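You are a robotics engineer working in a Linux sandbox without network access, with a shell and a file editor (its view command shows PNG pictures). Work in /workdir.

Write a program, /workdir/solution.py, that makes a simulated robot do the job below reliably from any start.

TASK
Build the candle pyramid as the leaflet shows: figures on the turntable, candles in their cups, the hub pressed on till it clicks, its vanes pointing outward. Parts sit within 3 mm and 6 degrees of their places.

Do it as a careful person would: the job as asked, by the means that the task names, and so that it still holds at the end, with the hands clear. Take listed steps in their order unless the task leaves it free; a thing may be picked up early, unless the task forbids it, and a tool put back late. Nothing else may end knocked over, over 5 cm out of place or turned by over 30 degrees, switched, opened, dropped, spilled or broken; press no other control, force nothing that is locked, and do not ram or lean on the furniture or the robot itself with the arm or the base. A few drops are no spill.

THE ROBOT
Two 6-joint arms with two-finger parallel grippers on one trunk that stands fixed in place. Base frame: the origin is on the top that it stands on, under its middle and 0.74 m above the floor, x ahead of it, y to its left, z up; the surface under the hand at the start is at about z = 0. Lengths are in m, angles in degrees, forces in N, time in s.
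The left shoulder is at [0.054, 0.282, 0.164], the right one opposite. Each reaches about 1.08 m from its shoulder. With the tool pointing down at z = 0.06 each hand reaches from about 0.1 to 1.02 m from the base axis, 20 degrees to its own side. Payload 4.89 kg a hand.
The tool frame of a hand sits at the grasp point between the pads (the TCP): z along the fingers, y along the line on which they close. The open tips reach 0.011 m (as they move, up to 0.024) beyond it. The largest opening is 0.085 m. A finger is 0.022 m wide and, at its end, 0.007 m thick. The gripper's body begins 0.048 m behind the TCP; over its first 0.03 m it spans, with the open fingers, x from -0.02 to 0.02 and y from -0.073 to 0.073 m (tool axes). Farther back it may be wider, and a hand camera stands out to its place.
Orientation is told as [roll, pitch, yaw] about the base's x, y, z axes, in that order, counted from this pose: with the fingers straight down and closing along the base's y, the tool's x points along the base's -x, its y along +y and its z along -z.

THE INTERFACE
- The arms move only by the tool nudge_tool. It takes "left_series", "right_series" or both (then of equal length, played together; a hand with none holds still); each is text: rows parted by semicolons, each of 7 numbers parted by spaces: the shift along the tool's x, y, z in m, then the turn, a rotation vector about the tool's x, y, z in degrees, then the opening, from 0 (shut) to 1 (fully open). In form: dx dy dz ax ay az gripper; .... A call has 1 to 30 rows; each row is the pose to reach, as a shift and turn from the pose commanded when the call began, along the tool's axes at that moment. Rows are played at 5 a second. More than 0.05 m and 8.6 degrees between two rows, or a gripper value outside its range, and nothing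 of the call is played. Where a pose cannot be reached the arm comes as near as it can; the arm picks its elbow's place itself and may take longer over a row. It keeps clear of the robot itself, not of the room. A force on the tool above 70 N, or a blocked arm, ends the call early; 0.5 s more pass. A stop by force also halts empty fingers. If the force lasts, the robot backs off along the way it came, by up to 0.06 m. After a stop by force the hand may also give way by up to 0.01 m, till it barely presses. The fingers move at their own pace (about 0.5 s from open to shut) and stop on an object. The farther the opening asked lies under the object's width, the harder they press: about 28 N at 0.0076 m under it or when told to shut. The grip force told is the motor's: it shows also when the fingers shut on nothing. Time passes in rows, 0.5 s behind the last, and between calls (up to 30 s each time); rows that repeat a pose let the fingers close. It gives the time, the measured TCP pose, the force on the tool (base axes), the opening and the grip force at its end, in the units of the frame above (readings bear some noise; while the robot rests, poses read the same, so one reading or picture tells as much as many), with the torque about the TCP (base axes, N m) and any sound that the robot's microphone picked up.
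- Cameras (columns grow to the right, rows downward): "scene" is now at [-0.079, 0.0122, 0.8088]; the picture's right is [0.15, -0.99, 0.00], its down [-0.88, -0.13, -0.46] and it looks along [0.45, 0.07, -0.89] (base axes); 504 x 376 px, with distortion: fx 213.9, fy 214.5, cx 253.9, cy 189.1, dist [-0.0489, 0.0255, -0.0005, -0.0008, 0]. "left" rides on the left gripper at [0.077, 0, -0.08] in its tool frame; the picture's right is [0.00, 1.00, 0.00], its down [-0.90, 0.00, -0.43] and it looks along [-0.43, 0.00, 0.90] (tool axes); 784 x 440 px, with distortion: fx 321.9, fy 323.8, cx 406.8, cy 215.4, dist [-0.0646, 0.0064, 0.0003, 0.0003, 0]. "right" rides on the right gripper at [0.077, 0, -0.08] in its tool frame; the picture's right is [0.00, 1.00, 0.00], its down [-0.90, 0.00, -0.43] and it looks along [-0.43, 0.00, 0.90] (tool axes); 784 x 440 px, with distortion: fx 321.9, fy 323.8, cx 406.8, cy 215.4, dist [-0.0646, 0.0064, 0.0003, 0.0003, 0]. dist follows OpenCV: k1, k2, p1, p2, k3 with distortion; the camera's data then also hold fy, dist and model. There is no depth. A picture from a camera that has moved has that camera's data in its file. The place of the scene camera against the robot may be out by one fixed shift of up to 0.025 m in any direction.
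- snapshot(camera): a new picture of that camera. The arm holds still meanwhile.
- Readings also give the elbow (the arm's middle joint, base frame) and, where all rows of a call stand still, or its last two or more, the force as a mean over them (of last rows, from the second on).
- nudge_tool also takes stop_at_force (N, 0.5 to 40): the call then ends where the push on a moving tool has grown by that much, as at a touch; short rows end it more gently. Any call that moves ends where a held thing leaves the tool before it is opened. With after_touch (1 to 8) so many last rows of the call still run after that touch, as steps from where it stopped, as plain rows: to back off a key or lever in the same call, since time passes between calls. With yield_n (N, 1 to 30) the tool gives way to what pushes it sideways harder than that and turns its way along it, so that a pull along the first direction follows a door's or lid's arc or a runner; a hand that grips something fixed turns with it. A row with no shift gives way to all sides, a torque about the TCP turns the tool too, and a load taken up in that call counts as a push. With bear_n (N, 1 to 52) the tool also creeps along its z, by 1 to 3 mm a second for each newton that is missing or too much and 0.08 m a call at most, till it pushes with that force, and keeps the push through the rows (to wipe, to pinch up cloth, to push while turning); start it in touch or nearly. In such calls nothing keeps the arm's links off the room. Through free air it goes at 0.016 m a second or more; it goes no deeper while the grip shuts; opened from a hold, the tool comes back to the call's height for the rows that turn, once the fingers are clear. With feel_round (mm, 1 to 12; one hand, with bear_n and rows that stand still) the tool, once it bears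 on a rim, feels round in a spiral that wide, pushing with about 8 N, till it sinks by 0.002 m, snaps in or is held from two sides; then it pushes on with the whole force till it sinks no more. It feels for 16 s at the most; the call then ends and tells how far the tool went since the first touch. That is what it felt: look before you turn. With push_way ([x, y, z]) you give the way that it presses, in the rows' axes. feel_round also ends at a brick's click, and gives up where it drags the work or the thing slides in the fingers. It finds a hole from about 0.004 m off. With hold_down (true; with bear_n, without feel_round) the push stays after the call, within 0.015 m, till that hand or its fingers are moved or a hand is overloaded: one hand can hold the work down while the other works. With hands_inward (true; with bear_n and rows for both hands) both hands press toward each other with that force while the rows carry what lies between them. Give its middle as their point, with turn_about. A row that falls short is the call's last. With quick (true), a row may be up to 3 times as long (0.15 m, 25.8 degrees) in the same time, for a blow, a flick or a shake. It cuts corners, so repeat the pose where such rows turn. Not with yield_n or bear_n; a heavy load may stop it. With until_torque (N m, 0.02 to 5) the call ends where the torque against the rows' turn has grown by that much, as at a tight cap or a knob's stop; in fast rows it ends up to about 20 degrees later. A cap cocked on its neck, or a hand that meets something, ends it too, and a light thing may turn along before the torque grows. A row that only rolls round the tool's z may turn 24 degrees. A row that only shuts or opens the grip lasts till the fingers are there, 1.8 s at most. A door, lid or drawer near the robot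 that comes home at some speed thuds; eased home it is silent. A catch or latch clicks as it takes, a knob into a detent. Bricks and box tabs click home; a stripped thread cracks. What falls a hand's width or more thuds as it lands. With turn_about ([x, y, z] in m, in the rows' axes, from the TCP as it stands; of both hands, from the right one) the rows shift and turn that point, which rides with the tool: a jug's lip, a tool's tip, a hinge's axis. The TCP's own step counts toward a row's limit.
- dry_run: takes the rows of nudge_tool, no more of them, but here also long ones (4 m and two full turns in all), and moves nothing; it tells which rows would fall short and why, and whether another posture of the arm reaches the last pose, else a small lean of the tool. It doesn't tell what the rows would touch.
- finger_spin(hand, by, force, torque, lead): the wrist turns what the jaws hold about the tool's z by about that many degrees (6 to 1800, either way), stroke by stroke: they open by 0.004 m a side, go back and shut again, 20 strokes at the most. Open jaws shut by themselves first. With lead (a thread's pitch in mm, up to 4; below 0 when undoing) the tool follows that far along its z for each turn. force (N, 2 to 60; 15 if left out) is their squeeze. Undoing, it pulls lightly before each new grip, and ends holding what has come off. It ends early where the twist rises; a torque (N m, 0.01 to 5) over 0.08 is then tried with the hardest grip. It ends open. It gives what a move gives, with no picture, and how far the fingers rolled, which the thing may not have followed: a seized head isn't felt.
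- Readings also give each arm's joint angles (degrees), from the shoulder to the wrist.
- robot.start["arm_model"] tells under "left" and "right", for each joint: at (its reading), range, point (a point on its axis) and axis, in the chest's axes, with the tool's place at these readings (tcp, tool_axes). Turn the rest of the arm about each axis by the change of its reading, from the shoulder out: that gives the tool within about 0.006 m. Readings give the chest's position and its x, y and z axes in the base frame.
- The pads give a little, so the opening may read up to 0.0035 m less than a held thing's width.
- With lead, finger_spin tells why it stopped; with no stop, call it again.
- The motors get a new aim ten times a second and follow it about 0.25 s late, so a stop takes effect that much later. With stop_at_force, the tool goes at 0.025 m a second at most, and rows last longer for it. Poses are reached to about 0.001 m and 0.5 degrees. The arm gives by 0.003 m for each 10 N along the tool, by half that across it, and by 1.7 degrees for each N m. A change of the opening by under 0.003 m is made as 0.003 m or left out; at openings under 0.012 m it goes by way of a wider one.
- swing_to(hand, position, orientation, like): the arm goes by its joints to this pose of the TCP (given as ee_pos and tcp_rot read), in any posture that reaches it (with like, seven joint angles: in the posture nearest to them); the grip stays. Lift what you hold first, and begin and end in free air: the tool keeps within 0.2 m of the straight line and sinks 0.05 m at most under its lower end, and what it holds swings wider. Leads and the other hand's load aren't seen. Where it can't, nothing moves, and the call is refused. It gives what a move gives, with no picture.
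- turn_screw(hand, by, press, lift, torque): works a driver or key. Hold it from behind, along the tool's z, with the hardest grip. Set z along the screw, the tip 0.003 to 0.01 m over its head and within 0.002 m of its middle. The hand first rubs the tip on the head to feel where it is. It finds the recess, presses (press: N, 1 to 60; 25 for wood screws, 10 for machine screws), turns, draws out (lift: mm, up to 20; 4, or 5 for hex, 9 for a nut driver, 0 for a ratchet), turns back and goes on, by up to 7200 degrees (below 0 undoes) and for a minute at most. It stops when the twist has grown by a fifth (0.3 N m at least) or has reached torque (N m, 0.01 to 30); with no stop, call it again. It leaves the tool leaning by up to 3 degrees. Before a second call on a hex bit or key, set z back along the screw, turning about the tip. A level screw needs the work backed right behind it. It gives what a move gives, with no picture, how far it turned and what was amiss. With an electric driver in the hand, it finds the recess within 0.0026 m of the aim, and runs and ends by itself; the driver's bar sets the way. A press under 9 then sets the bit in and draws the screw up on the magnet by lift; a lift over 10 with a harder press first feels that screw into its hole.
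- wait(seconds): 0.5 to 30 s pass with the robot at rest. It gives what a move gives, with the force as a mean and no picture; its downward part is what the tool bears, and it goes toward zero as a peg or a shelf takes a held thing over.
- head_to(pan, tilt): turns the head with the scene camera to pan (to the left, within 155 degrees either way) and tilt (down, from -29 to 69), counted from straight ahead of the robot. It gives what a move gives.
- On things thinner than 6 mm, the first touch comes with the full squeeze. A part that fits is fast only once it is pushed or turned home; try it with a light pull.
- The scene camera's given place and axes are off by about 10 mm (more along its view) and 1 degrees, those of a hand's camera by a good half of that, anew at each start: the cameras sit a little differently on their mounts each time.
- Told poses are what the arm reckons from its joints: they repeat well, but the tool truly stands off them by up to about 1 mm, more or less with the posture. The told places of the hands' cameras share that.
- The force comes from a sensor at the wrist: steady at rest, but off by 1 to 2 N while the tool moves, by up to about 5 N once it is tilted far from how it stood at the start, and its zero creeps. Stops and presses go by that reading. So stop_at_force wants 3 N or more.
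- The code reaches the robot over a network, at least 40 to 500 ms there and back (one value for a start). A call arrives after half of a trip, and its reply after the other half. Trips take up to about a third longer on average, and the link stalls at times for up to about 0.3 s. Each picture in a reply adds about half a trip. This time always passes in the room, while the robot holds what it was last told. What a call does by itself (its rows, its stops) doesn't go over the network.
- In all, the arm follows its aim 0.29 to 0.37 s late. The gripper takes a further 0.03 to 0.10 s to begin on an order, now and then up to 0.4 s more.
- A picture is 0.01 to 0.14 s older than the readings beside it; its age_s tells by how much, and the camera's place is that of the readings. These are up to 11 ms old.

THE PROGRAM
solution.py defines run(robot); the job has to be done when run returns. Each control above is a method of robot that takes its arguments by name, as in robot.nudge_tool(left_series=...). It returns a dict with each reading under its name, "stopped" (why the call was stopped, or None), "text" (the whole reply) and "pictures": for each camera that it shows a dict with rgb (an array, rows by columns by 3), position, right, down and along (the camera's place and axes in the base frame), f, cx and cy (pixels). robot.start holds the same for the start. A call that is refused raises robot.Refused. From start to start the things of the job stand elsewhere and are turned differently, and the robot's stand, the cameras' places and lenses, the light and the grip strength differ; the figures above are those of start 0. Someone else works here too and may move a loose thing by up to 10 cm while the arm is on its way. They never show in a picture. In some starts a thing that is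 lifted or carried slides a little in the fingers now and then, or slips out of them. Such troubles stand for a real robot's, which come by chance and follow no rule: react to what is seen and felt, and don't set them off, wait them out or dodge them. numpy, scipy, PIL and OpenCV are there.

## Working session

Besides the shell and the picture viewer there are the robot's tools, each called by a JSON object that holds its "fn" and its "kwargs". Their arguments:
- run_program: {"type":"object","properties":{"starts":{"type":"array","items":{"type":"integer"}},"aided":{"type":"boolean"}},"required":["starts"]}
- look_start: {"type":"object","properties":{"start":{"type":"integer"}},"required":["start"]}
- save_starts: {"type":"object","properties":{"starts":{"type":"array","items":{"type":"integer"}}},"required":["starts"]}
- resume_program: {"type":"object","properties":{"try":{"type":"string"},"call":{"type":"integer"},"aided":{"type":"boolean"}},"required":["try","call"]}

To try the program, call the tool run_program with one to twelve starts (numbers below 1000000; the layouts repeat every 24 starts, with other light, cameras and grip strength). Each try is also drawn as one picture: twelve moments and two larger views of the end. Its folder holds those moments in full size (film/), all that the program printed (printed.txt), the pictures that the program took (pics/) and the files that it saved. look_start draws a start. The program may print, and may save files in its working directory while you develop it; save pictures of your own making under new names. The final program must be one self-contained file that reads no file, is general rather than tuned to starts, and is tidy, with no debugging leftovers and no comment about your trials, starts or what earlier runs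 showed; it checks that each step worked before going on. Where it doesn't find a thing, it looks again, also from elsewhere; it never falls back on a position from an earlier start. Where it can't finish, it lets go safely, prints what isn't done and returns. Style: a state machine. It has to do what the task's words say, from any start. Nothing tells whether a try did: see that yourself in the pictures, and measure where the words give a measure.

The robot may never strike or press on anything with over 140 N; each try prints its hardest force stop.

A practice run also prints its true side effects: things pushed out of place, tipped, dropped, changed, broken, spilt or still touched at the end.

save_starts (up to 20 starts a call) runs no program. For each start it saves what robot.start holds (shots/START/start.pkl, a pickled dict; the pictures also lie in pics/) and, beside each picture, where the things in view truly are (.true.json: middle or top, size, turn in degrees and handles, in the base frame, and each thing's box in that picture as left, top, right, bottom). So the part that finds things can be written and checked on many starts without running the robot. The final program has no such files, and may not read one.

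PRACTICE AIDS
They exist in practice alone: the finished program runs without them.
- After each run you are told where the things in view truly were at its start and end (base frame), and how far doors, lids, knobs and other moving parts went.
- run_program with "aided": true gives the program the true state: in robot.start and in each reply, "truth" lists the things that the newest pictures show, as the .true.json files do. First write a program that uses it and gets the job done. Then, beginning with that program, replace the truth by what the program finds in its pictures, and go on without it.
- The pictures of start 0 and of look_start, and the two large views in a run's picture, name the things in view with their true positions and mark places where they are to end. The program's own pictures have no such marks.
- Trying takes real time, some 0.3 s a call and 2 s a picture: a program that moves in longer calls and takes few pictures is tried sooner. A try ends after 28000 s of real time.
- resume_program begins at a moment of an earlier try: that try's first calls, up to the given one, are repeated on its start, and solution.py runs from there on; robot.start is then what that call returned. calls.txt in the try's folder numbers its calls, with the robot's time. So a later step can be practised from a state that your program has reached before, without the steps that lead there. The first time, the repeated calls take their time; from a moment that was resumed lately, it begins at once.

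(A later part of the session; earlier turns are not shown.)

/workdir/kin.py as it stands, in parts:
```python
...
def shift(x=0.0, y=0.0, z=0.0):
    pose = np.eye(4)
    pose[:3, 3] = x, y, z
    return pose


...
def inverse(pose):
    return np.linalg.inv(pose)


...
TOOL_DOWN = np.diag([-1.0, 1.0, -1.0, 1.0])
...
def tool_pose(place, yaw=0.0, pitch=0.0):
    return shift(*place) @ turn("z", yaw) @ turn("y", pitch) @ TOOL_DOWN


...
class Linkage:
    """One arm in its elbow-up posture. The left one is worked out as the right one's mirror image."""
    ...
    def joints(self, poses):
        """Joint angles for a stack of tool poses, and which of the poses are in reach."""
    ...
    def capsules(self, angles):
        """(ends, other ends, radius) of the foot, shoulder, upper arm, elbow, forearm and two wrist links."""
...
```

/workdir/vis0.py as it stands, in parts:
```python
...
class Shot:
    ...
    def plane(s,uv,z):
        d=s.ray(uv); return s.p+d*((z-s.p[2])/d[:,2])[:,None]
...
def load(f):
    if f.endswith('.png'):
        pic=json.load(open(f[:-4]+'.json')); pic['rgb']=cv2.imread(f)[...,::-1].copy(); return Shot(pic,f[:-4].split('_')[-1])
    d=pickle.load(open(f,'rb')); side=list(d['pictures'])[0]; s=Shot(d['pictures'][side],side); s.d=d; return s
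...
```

View /workdir/v/m.png

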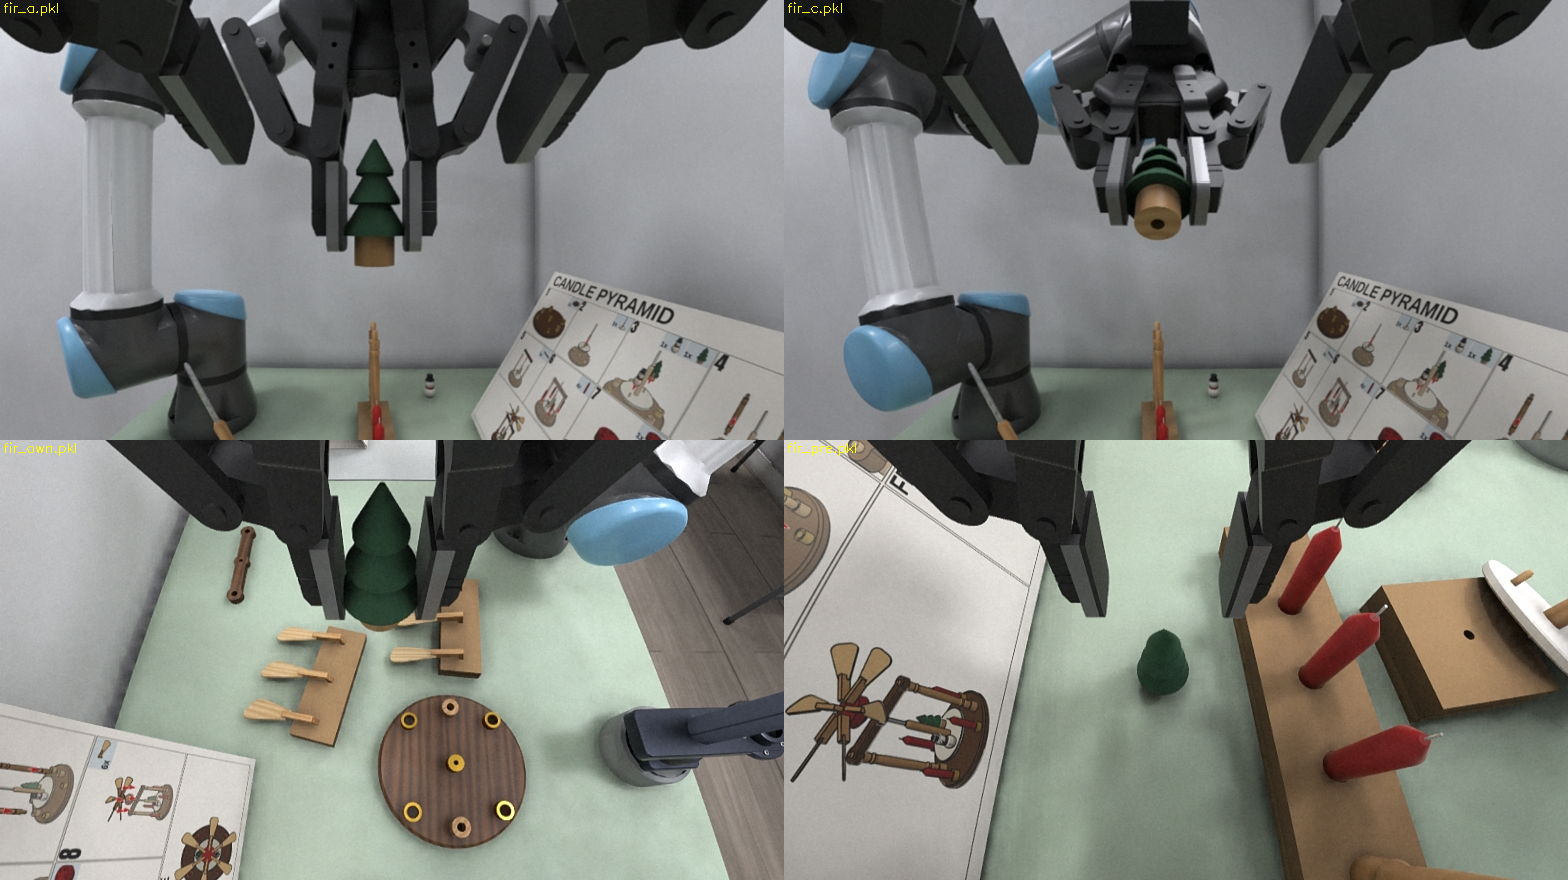

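View /workdir/v/m2.png

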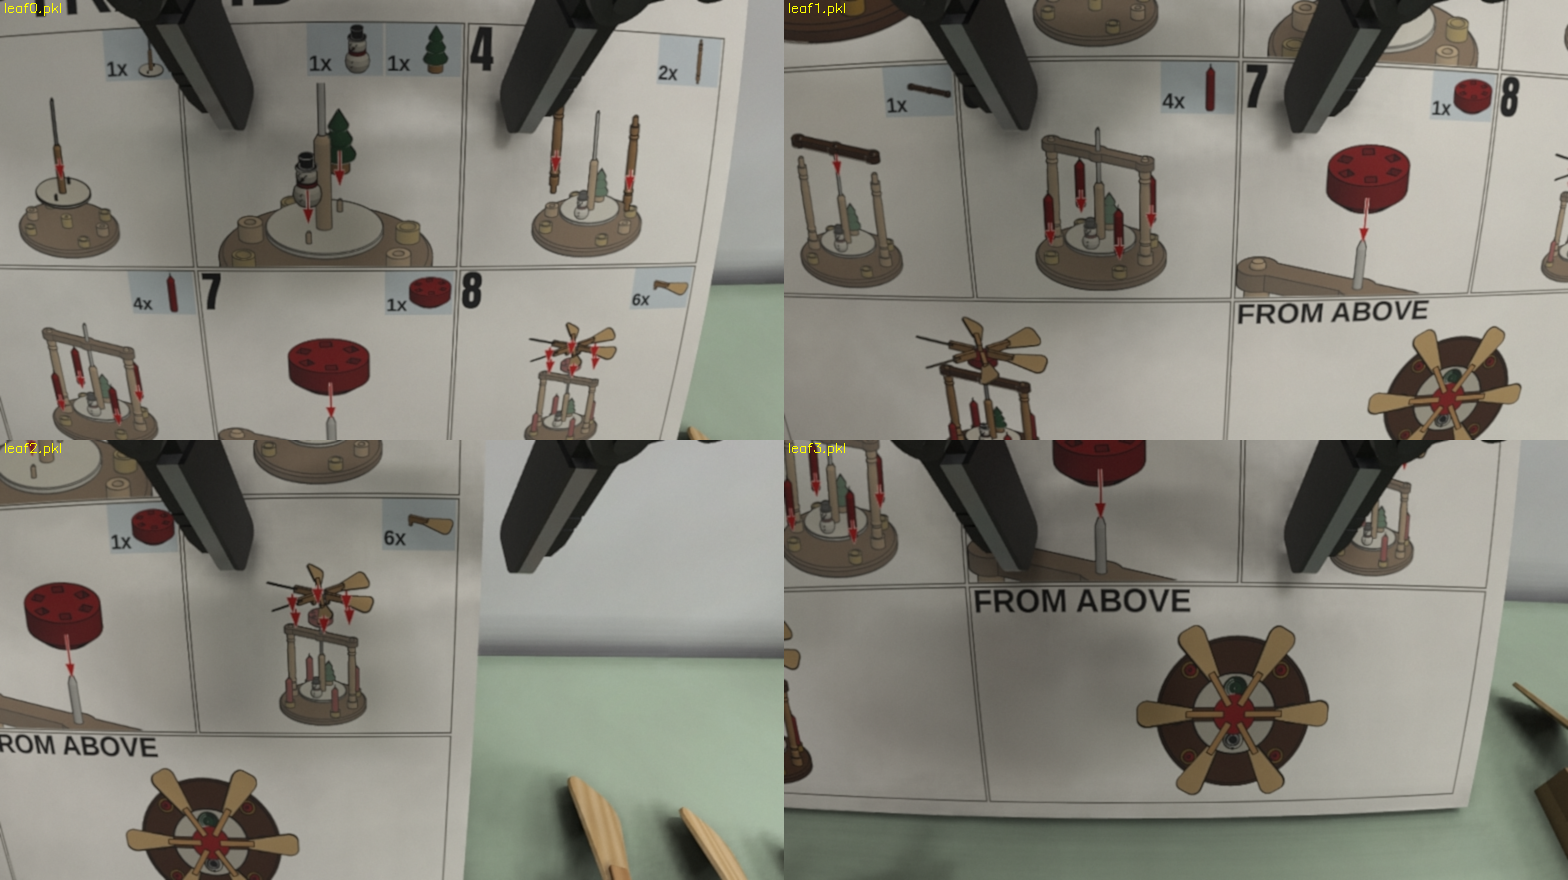

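```bash
cd /workdir && cat > t.py <<'E'
from vis0 import *
from kin import *
for s in [0,1,2,3,4]:
    d=pickle.load(open(f'shots/{s}/start.pkl','rb'))
    for side in ['left','right']:
        p=d['pictures'][side]; C=np.eye(4); C[:3,:3]=np.array([p['right'],p['down'],p['along']]).T; C[:3,3]=p['position']
        T=shift(*d[side+'_ee_pos']); T[:3,:3]=Rot.from_euler('xyz',d[side+'_tcp_rot'],degrees=True).as_matrix(); T=T@TOOL_DOWN
        M=inverse(T)@C; print(s,side,d[side+'_ee_pos'],d[side+'_tcp_rot'],M[:3,3]*1e3,M[:3,2])
print({k:v for k,v in p.items() if k!='rgb'})
P=np.array([[pickle.load(open(f'shots/{s}/start.pkl','rb'))[side+'_ee_pos'] for side in ['left','right']] for s in range(24)]); print(P.min(0),P.max(0))
d=pickle.load(open('runs/010_start14/07_survey_left.pkl','rb'))
for t in d['truth']: print(t)
E
python t.py; grep -h -A1 STOP runs/010_start5/printed.txt runs/010_start20/printed.txt | cut -c1-400; grep -E "^(snow|tt|hub|post|cand|vane|bar)" runs/006_start0/printed.txt runs/007_start0/printed.txt | cut -c1-220; python -c "import matplotlib; print(matplotlib.__version__)"
```

```text
0 left [0.4942, 0.2655, 0.2563] [0.0, 0.0, 0.0] [ 76.6  -0.6 -79.7] [-0.4311  0.0014  0.9023]
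0 right [0.5357, -0.1668, 0.3442] [0.0, 0.0, 0.0] [ 77.6  -0.8 -80.2] [-0.4311  0.0023  0.9023]
1 left [0.5399, 0.1518, 0.2754] [-0.1, 0.1, 0.1] [ 77.541   -1.0041 -79.7632] [-0.4312  0.0008  0.9023]
1 right [0.5987, -0.3637, 0.3182] [-0.2, -0.1, 0.1] [ 78.5607  -0.2417 -79.9369] [-0.4304  0.0007  0.9027]
2 left [0.5472, 0.2836, 0.2865] [0.0, 0.0, 0.0] [ 76.1  -0.1 -79.1] [-0.4303 -0.0002  0.9027]
2 right [0.5427, -0.1417, 0.3276] [0.0, 0.0, 0.0] [ 76.1  -0.6 -80.1] [-0.4299 -0.0004  0.9029]
3 left [0.5416, 0.1465, 0.331] [-0.1, 0.0, 0.0] [ 76.7      0.5611 -79.6011] [-0.4315  0.0002  0.9021]
3 right [0.5291, -0.4103, 0.3372] [0.1, 0.0, -0.1] [ 76.5009   0.6059 -79.8991] [-0.4311  0.0002  0.9023]
4 left [0.5292, 0.186, 0.2742] [0.0, 0.0, 0.0] [ 76.9   0.6 -79.8] [-0.4313 -0.0005  0.9022]
4 right [0.5131, -0.2818, 0.2739] [0.0, 0.0, 0.0] [ 76.3   0.5 -79.9] [-0.4306  0.0003  0.9025]
{'position': array([ 0.4368, -0.2813,  0.3538]), 'right': array([-0.0018,  1.    , -0.0005]), 'down': array([0.9025, 0.0018, 0.4306]), 'along': array([ 0.4306,  0.0003, -0.9025]), 'f': 321.9, 'cx': 406.8, 'cy': 215.4, 'fy': 323.8, 'dist': array([-0.0646,  0.0064,  0.0003,  0.0003,  0.    ]), 'model': 'radial', 'age_s': 0.036}
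[[ 0.3189  0.08    0.2329]
 [ 0.4801 -0.4399  0.2545]] [[ 0.6427  0.4481  0.36  ]
 [ 0.6537 -0.0413  0.3502]]
{'name': 'pyramid base', 'centre': [0.262, 0.016, 0.017], 'size': [0.192, 0.192, 0.034], 'yaw': 90.0, 'tilt': 0, 'foot_top_z': [0.0, 0.034]}
{'name': 'turntable', 'centre': [0.167, 0.24, 0.093], 'size': [0.104, 0.104, 0.2], 'yaw': 48.0, 'tilt': 23, 'foot_top_z': [-0.027, 0.212]}
{'name': 'turned fir', 'centre': [0.44, 0.277, 0.028], 'size': [0.029, 0.029, 0.056], 'yaw': -141.0, 'tilt': 0, 'foot_top_z': [0.0, 0.056]}
{'name': 'snowman', 'centre': [0.464, 0.505, 0.023], 'size': [0.025, 0.025, 0.045], 'yaw': -137.0, 'tilt': 0, 'foot_top_z': [0.0, 0.045]}
{'name': 'turned post', 'centre': [0.35, 0.423, 0.093], 'size': [0.016, 0.016, 0.17], 'yaw': -85.0, 'tilt': 0, 'foot_top_z': [0.008, 0.178]}
{'name': 'turned post', 'centre': [0.354, 0.377, 0.093], 'size': [0.016, 0.016, 0.17], 'yaw': -85.0, 'tilt': 0, 'foot_top_z': [0.008, 0.178]}
{'name': 'small candle', 'centre': [0.357, 0.332, 0.044], 'size': [0.014, 0.014, 0.072], 'yaw': -85.0, 'tilt': 0, 'foot_top_z': [0.008, 0.08]}
{'name': 'small candle', 'centre': [0.361, 0.286, 0.044], 'size': [0.014, 0.014, 0.072], 'yaw': -85.0, 'tilt': 0, 'foot_top_z': [0.008, 0.08]}
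{'name': 'small candle', 'centre': [0.365, 0.24, 0.044], 'size': [0.014, 0.014, 0.072], 'yaw': -85.0, 'tilt': 0, 'foot_top_z': [0.008, 0.08]}
{'name': 'small candle', 'centre': [0.368, 0.194, 0.044], 'size': [0.014, 0.014, 0.072], 'yaw': -85.0, 'tilt': 0, 'foot_top_z': [0.008, 0.08]}
{'name': 'crossbar', 'centre': [0.596, -0.329, 0.006], 'size': [0.169, 0.025, 0.012], 'yaw': 92.0, 'tilt': 0, 'foot_top_z': [0.0, 0.012]}
{'name': 'fan vane', 'centre': [0.285, -0.14, 0.018], 'size': [0.106, 0.034, 0.029], 'yaw': -6.0, 'tilt': 16, 'foot_top_z': [-0.011, 0.048]}
{'name': 'fan vane', 'centre': [0.279, -0.202, 0.018], 'size': [0.106, 0.034, 0.029], 'yaw': -6.0, 'tilt': 16, 'foot_top_z': [-0.011, 0.047]}
{'name': 'fan vane', 'centre': [0.272, -0.263, 0.018], 'size': [0.106, 0.034, 0.029], 'yaw': -6.0, 'tilt': 15, 'foot_top_z': [-0.011, 0.047]}
{'name': 'fan vane', 'centre': [0.488, -0.051, 0.018], 'size': [0.106, 0.034, 0.029], 'yaw': -15.0, 'tilt': 17, 'foot_top_z': [-0.012, 0.048]}
{'name': 'fan vane', 'centre': [0.472, -0.111, 0.018], 'size': [0.106, 0.034, 0.029], 'yaw': -15.0, 'tilt': 16, 'foot_top_z': [-0.012, 0.048]}
STOP stopped in row 10 (left hand): the arm was blocked; the commanded pose is now the measured one [0.24207018 0.01948106 0.328966  ] [0.2558 0.1636 0.3753]
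 40.5 [0.2558, 0.1636, 0.3753] [-0.1, 2.9, 8.9] [0.2, -0.1, 0.3] None [0.02, 0.03, -0.01] 0.0852 0.0 stopped in row 10 (left hand): the arm was blocked; the commanded pose is now the measured one {'the left forearm leant on something, up to 29 N': '', 'stops so far': 1, 'stopped in row 10 (left hand)': 'the arm was blocked; the commanded pose is now the measured one'}
STOP stopped in row 2 (left hand): the arm was blocked; the commanded pose is now the measured one [ 0.27279121 -0.07439679  0.2619828 ] [0.2572 0.1619 0.3749]
 41.7 [0.2572, 0.1619, 0.3749] [-0.1, 2.9, 7.9] [0.2, 0.0, 0.6] None [0.0, 0.01, 0.0] 0.0852 0.1 stopped in row 2 (left hand): the arm was blocked; the commanded pose is now the measured one {'the left forearm leant on something, up to 49 N': '', 'hardest press of base, trunk or arm so far': '35 N', 'stops so far': 2, 'stopped in row 2 (left hand)': 'the arm was blocked; the commanded pose is now 
STOP stopped in row 2 (left hand): the arm was blocked (forearm on something outside); the commanded pose is now the measured one [0.19988067 0.05378752 0.24624707] [0.2576 0.1616 0.3738]
 43.0 [0.2576, 0.1616, 0.3738] [-0.1, 2.8, 7.2] [0.6, 0.1, 1.0] None [0.0, 0.06, 0.01] 0.0852 0.2 stopped in row 2 (left hand): the arm was blocked (forearm on something outside); the commanded pose is now the measured one {'the left forearm leant on something, up to 58 N': '', 'hardest press of base, trunk or arm so far': '53 N', 'stops so far': 3, 'stopped in row 2 (left hand)': 'the arm was blo
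STOP stopped in row 2 (left hand): the arm was blocked (forearm on something outside); the commanded pose is now the measured one [ 0.23635771 -0.07850216  0.25694779] [0.2581 0.1585 0.3726]
 44.4 [0.2581, 0.1585, 0.3726] [0.0, 2.9, 7.5] [0.7, -0.3, 0.4] None [0.04, 0.09, 0.0] 0.0852 0.1 stopped in row 2 (left hand): the arm was blocked (forearm on something outside); the commanded pose is now the measured one {'the left forearm leant on something, up to 46 N': '', 'hardest press of base, trunk or arm so far': '53 N', 'stops so far': 4, 'stopped in row 2 (left hand)': 'the arm was blo
--
STOP stopped in row 9 (left hand): the arm was blocked (forearm on something outside); the commanded pose is now the measured one [0.22207018 0.02048106 0.328966  ] [0.2495 0.1711 0.3782]
 38.5 [0.2495, 0.1711, 0.3782] [0.2, 3.4, 14.9] [-0.5, 0.2, 0.1] None [-0.03, -0.08, 0.02] 0.0851 0.1 stopped in row 9 (left hand): the arm was blocked (forearm on something outside); the commanded pose is now the measured one {'the left forearm leant on something, up to 50 N': '', 'hardest press of base, trunk or arm so far': '33 N', 'stops so far': 1, 'stopped in row 9 (left hand)': 'the arm was
STOP stopped in row 2 (left hand): the arm was blocked; the commanded pose is now the measured one [ 0.25279121 -0.07339679  0.2619828 ] [0.2508 0.1689 0.3773]
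 39.7 [0.2508, 0.1689, 0.3773] [0.1, 3.4, 12.9] [-0.1, 0.7, 0.4] None [-0.1, -0.02, 0.02] 0.0851 0.1 stopped in row 2 (left hand): the arm was blocked; the commanded pose is now the measured one {'the left forearm leant on something, up to 50 N': '', 'hardest press of base, trunk or arm so far': '49 N', 'stops so far': 2, 'stopped in row 2 (left hand)': 'the arm was blocked; the commanded pose is 
STOP stopped in row 2 (left hand): the arm was blocked (forearm on something outside); the commanded pose is now the measured one [0.19170056 0.07380626 0.26808923] [0.2513 0.1683 0.3756]
 41.0 [0.2513, 0.1683, 0.3756] [0.2, 3.5, 16.2] [-0.2, 1.1, 0.7] None [-0.16, -0.02, 0.04] 0.0851 0.1 stopped in row 2 (left hand): the arm was blocked (forearm on something outside); the commanded pose is now the measured one {'the left forearm leant on something, up to 53 N': '', 'hardest press of base, trunk or arm so far': '52 N', 'stops so far': 3, 'stopped in row 2 (left hand)': 'the arm was
STOP stopped in row 2 (left hand): the arm was blocked (forearm on something outside); the commanded pose is now the measured one [ 0.21635771 -0.07750216  0.25694779] [0.2527 0.161  0.3723]
 42.1 [0.2527, 0.161, 0.3723] [0.0, 4.1, 16.4] [-0.8, 1.1, 0.4] None [-0.15, -0.12, 0.02] 0.0851 0.0 stopped in row 2 (left hand): the arm was blocked (forearm on something outside); the commanded pose is now the measured one {'the left forearm leant on something, up to 67 N': '', 'hardest press of base, trunk or arm so far': '52 N', 'stops so far': 4, 'stopped in row 2 (left hand)': 'the arm was 
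runs/006_start0/printed.txt:tt 9.8 [0.2599, 0.2251, 0.195] [0.0, 0.0, 0.0] [0.3, 0.3, 1.1] [0.29, 0.12, 0.83] [-0.03, 0.05, 0.06] 0.006 25.7 None {}
runs/006_start0/printed.txt:post 46.5 [0.4025, 0.3872, 0.1755] [-0.1, 0.2, -73.8] [0.2, 0.0, 1.2] [0.18, 0.1, 0.9] [0.02, 0.0, 0.03] 0.016 27.9 None {}
runs/006_start0/printed.txt:candle 81.7 [0.4401, 0.2539, 0.0701] [0.2, 0.1, 15.9] [0.1, -0.1, 0.9] [0.17, -0.08, 0.61] [0.04, -0.01, 0.01] 0.014 27.7 None {}
runs/006_start0/printed.txt:snow 141.6 [0.2366, 0.3233, 0.0703] [0.0, -0.1, -110.0] [-0.1, 0.3, 0.4] [0.01, 0.41, 0.21] [-0.03, -0.03, 0.02] 0.0 22.2 None {}
runs/007_start0/printed.txt:tt 9.8 [0.2599, 0.2251, 0.195] [0.0, 0.0, 0.0] [0.3, 0.3, 1.1] [0.29, 0.12, 0.83] [-0.03, 0.05, 0.06] 0.006 25.7 None {}
runs/007_start0/printed.txt:bar 77.1 [0.3525, -0.3666, 0.0279] [0.0, 0.0, -52.9] [-0.4, 0.3, 0.8] [-0.38, 0.35, 0.56] [0.0, -0.06, 0.01] 0.0248 27.6 None {}
runs/007_start0/printed.txt:hub 129.3 [0.218, -0.4087, 0.2418] [0.0, -0.2, 90.0] [-0.2, 0.3, -0.1] [-0.34, 0.34, 0.08] [-0.01, -0.02, -0.01] 0.0 22.6 None {}
runs/007_start0/printed.txt:vane 170.4 [0.4912, -0.1421, 0.0499] [-0.2, 15.7, -22.0] [-0.2, 0.3, 1.0] [-0.29, 0.37, 0.83] [-0.04, -0.04, -0.02] 0.008 27.9 None {}Traceback (most recent call last):
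  File "<string>", line 1, in <module>
    import matplotlib; print(matplotlib.__version__)
    ^^^^^^^^^^^^^^^^^
ModuleNotFoundError: No module named 'matplotlib'
```

```bash
cd /workdir && cat > t.py <<'E'
from vis0 import *
from kin import *
ims=[]
for s in [14,5,7,9,13,20]:
    row=[]
    pts=[]
    for side in ['right','left']:
        fs=sorted(glob.glob(f'runs/010_start{s}/*survey_{side}.pkl'))
        sh=[load(f) for f in fs]
        L=np.concatenate([np.log(x.img+6).reshape(-1,3) for x in sh])
        a=L[:,0]-L[:,1]; b=L[:,2]-L[:,1]
        g=(a+b)/2; br=L[:,1]>np.log(70)
        sel=br&(g<np.percentile(g[br],35))
        ref=np.median(L[sel],0); print(s,side,np.exp(ref)-6, ref[0]-ref[1],ref[2]-ref[1])
        L=L-ref; a=L[:,0]-L[:,1]; b=L[:,2]-L[:,1]
        H=np.histogram2d(b,a,[200,200],[[-1.3,0.5],[-0.8,1.6]])[0]; H2=np.histogram2d(-L[:,1],a,[200,200],[[-1,3],[-0.8,1.6]])[0]
        row.append(np.clip(np.log1p(np.vstack([H,H2]))*35,0,255).astype(np.uint8))
        for x in sh:
            l=np.log(cv2.blur(x.img,(5,5))+6)-ref; m=np.hypot(l[...,0]-l[...,1],l[...,2]-l[...,1])<0.06
            m=cv2.morphologyEx(m.astype(np.uint8),cv2.MORPH_OPEN,np.ones((9,9)))
            v,u=np.nonzero(m[::3,::3]); pts.append(x.plane(np.c_[u,v]*3,0)[:,:2])
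    print(cv2.boxPoints(cv2.minAreaRect(np.concatenate(pts).astype(np.float32))).round(3).tolist())
    ims.append(np.vstack(row))
    if s in(5,20):
        d=pickle.load(open(f'shots/{s}/start.pkl','rb')); K=Linkage(d['arm_model']['left'],np.array(d['chest position']))
        T=tool_pose([0.2558, 0.1636, 0.3753],8.9,2.9) if s==5 else tool_pose([0.2495, 0.1711, 0.3782],14.9,3.4)
        q,ok=K.joints(T[None]); print(np.degrees(q)); print(K.capsules(q)[3])
im=cv2.applyColorMap(np.hstack(ims),cv2.COLORMAP_INFERNO); cv2.imwrite('v/m.png',im)
E
python t.py
```

```text
14 right [144.706  159.4912 144.9671] -0.0935874 -0.091856
14 left [162.2401 176.6224 159.8672] -0.082028866 -0.09623337
[[-0.08900000154972076, 0.6380000114440918], [-0.08299999684095383, -0.5820000171661377], [0.7480000257492065, -0.578000009059906], [0.7409999966621399, 0.6420000195503235]]
5 right [122.9979 136.0295 119.7755] -0.09623909 -0.12153673
5 left [119.4695 149.6703 141.5603] -0.21567774 -0.053503513
[[-0.08900000154972076, -0.6610000133514404], [0.7360000014305115, -0.6660000085830688], [0.7429999709129333, 0.5870000123977661], [-0.0820000022649765, 0.5920000076293945]]
[[ 26.6959 -25.7441 104.8455  76.7426  88.3125  35.5612]]
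(array([[-0.1171,  0.4788,  0.547 ]]), array([[-0.171 ,  0.3716,  0.547 ]]), 0.058)
7 right [123.2327 132.6199 113.6467] -0.07012129 -0.14719248
7 left [147.8214 165.4663 144.4076] -0.10859442 -0.13103771
[[-0.09399999678134918, 0.6480000019073486], [-0.08500000089406967, -0.5920000076293945], [0.7480000257492065, -0.5860000252723694], [0.7379999756813049, 0.6549999713897705]]
9 right [124.0149 158.106  154.4957] -0.23286343 -0.022245407
9 left [126.0296 139.2521 129.6842] -0.09544468 -0.06814098
[[-0.10300000011920929, -0.6669999957084656], [0.7409999966621399, -0.6769999861717224], [0.7559999823570251, 0.546999990940094], [-0.08799999952316284, 0.5559999942779541]]
13 right [126.2054 141.2316 123.8856] -0.10765028 -0.12535286
13 left [125.8598 142.6484 124.1511] -0.11984444 -0.13288832
[[-0.09200000017881393, 0.6499999761581421], [-0.08500000089406967, -0.5770000219345093], [0.7450000047683716, -0.5720000267028809], [0.7379999756813049, 0.6539999842643738]]
20 right [150.8188 159.418  135.0388] -0.05338478 -0.159441
20 left [134.0889 141.4519 118.5345] -0.05122423 -0.16891909
[[-0.09700000286102295, 0.5960000157356262], [-0.09000000357627869, -0.675000011920929], [0.7459999918937683, -0.6700000166893005], [0.7390000224113464, 0.6000000238418579]]
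[[ 25.4435 -27.1912 105.0988  75.3149  87.7997  40.2937]]
(array([[-0.1269,  0.4791,  0.5422]]), array([[-0.1784,  0.3707,  0.5422]]), 0.058)
```

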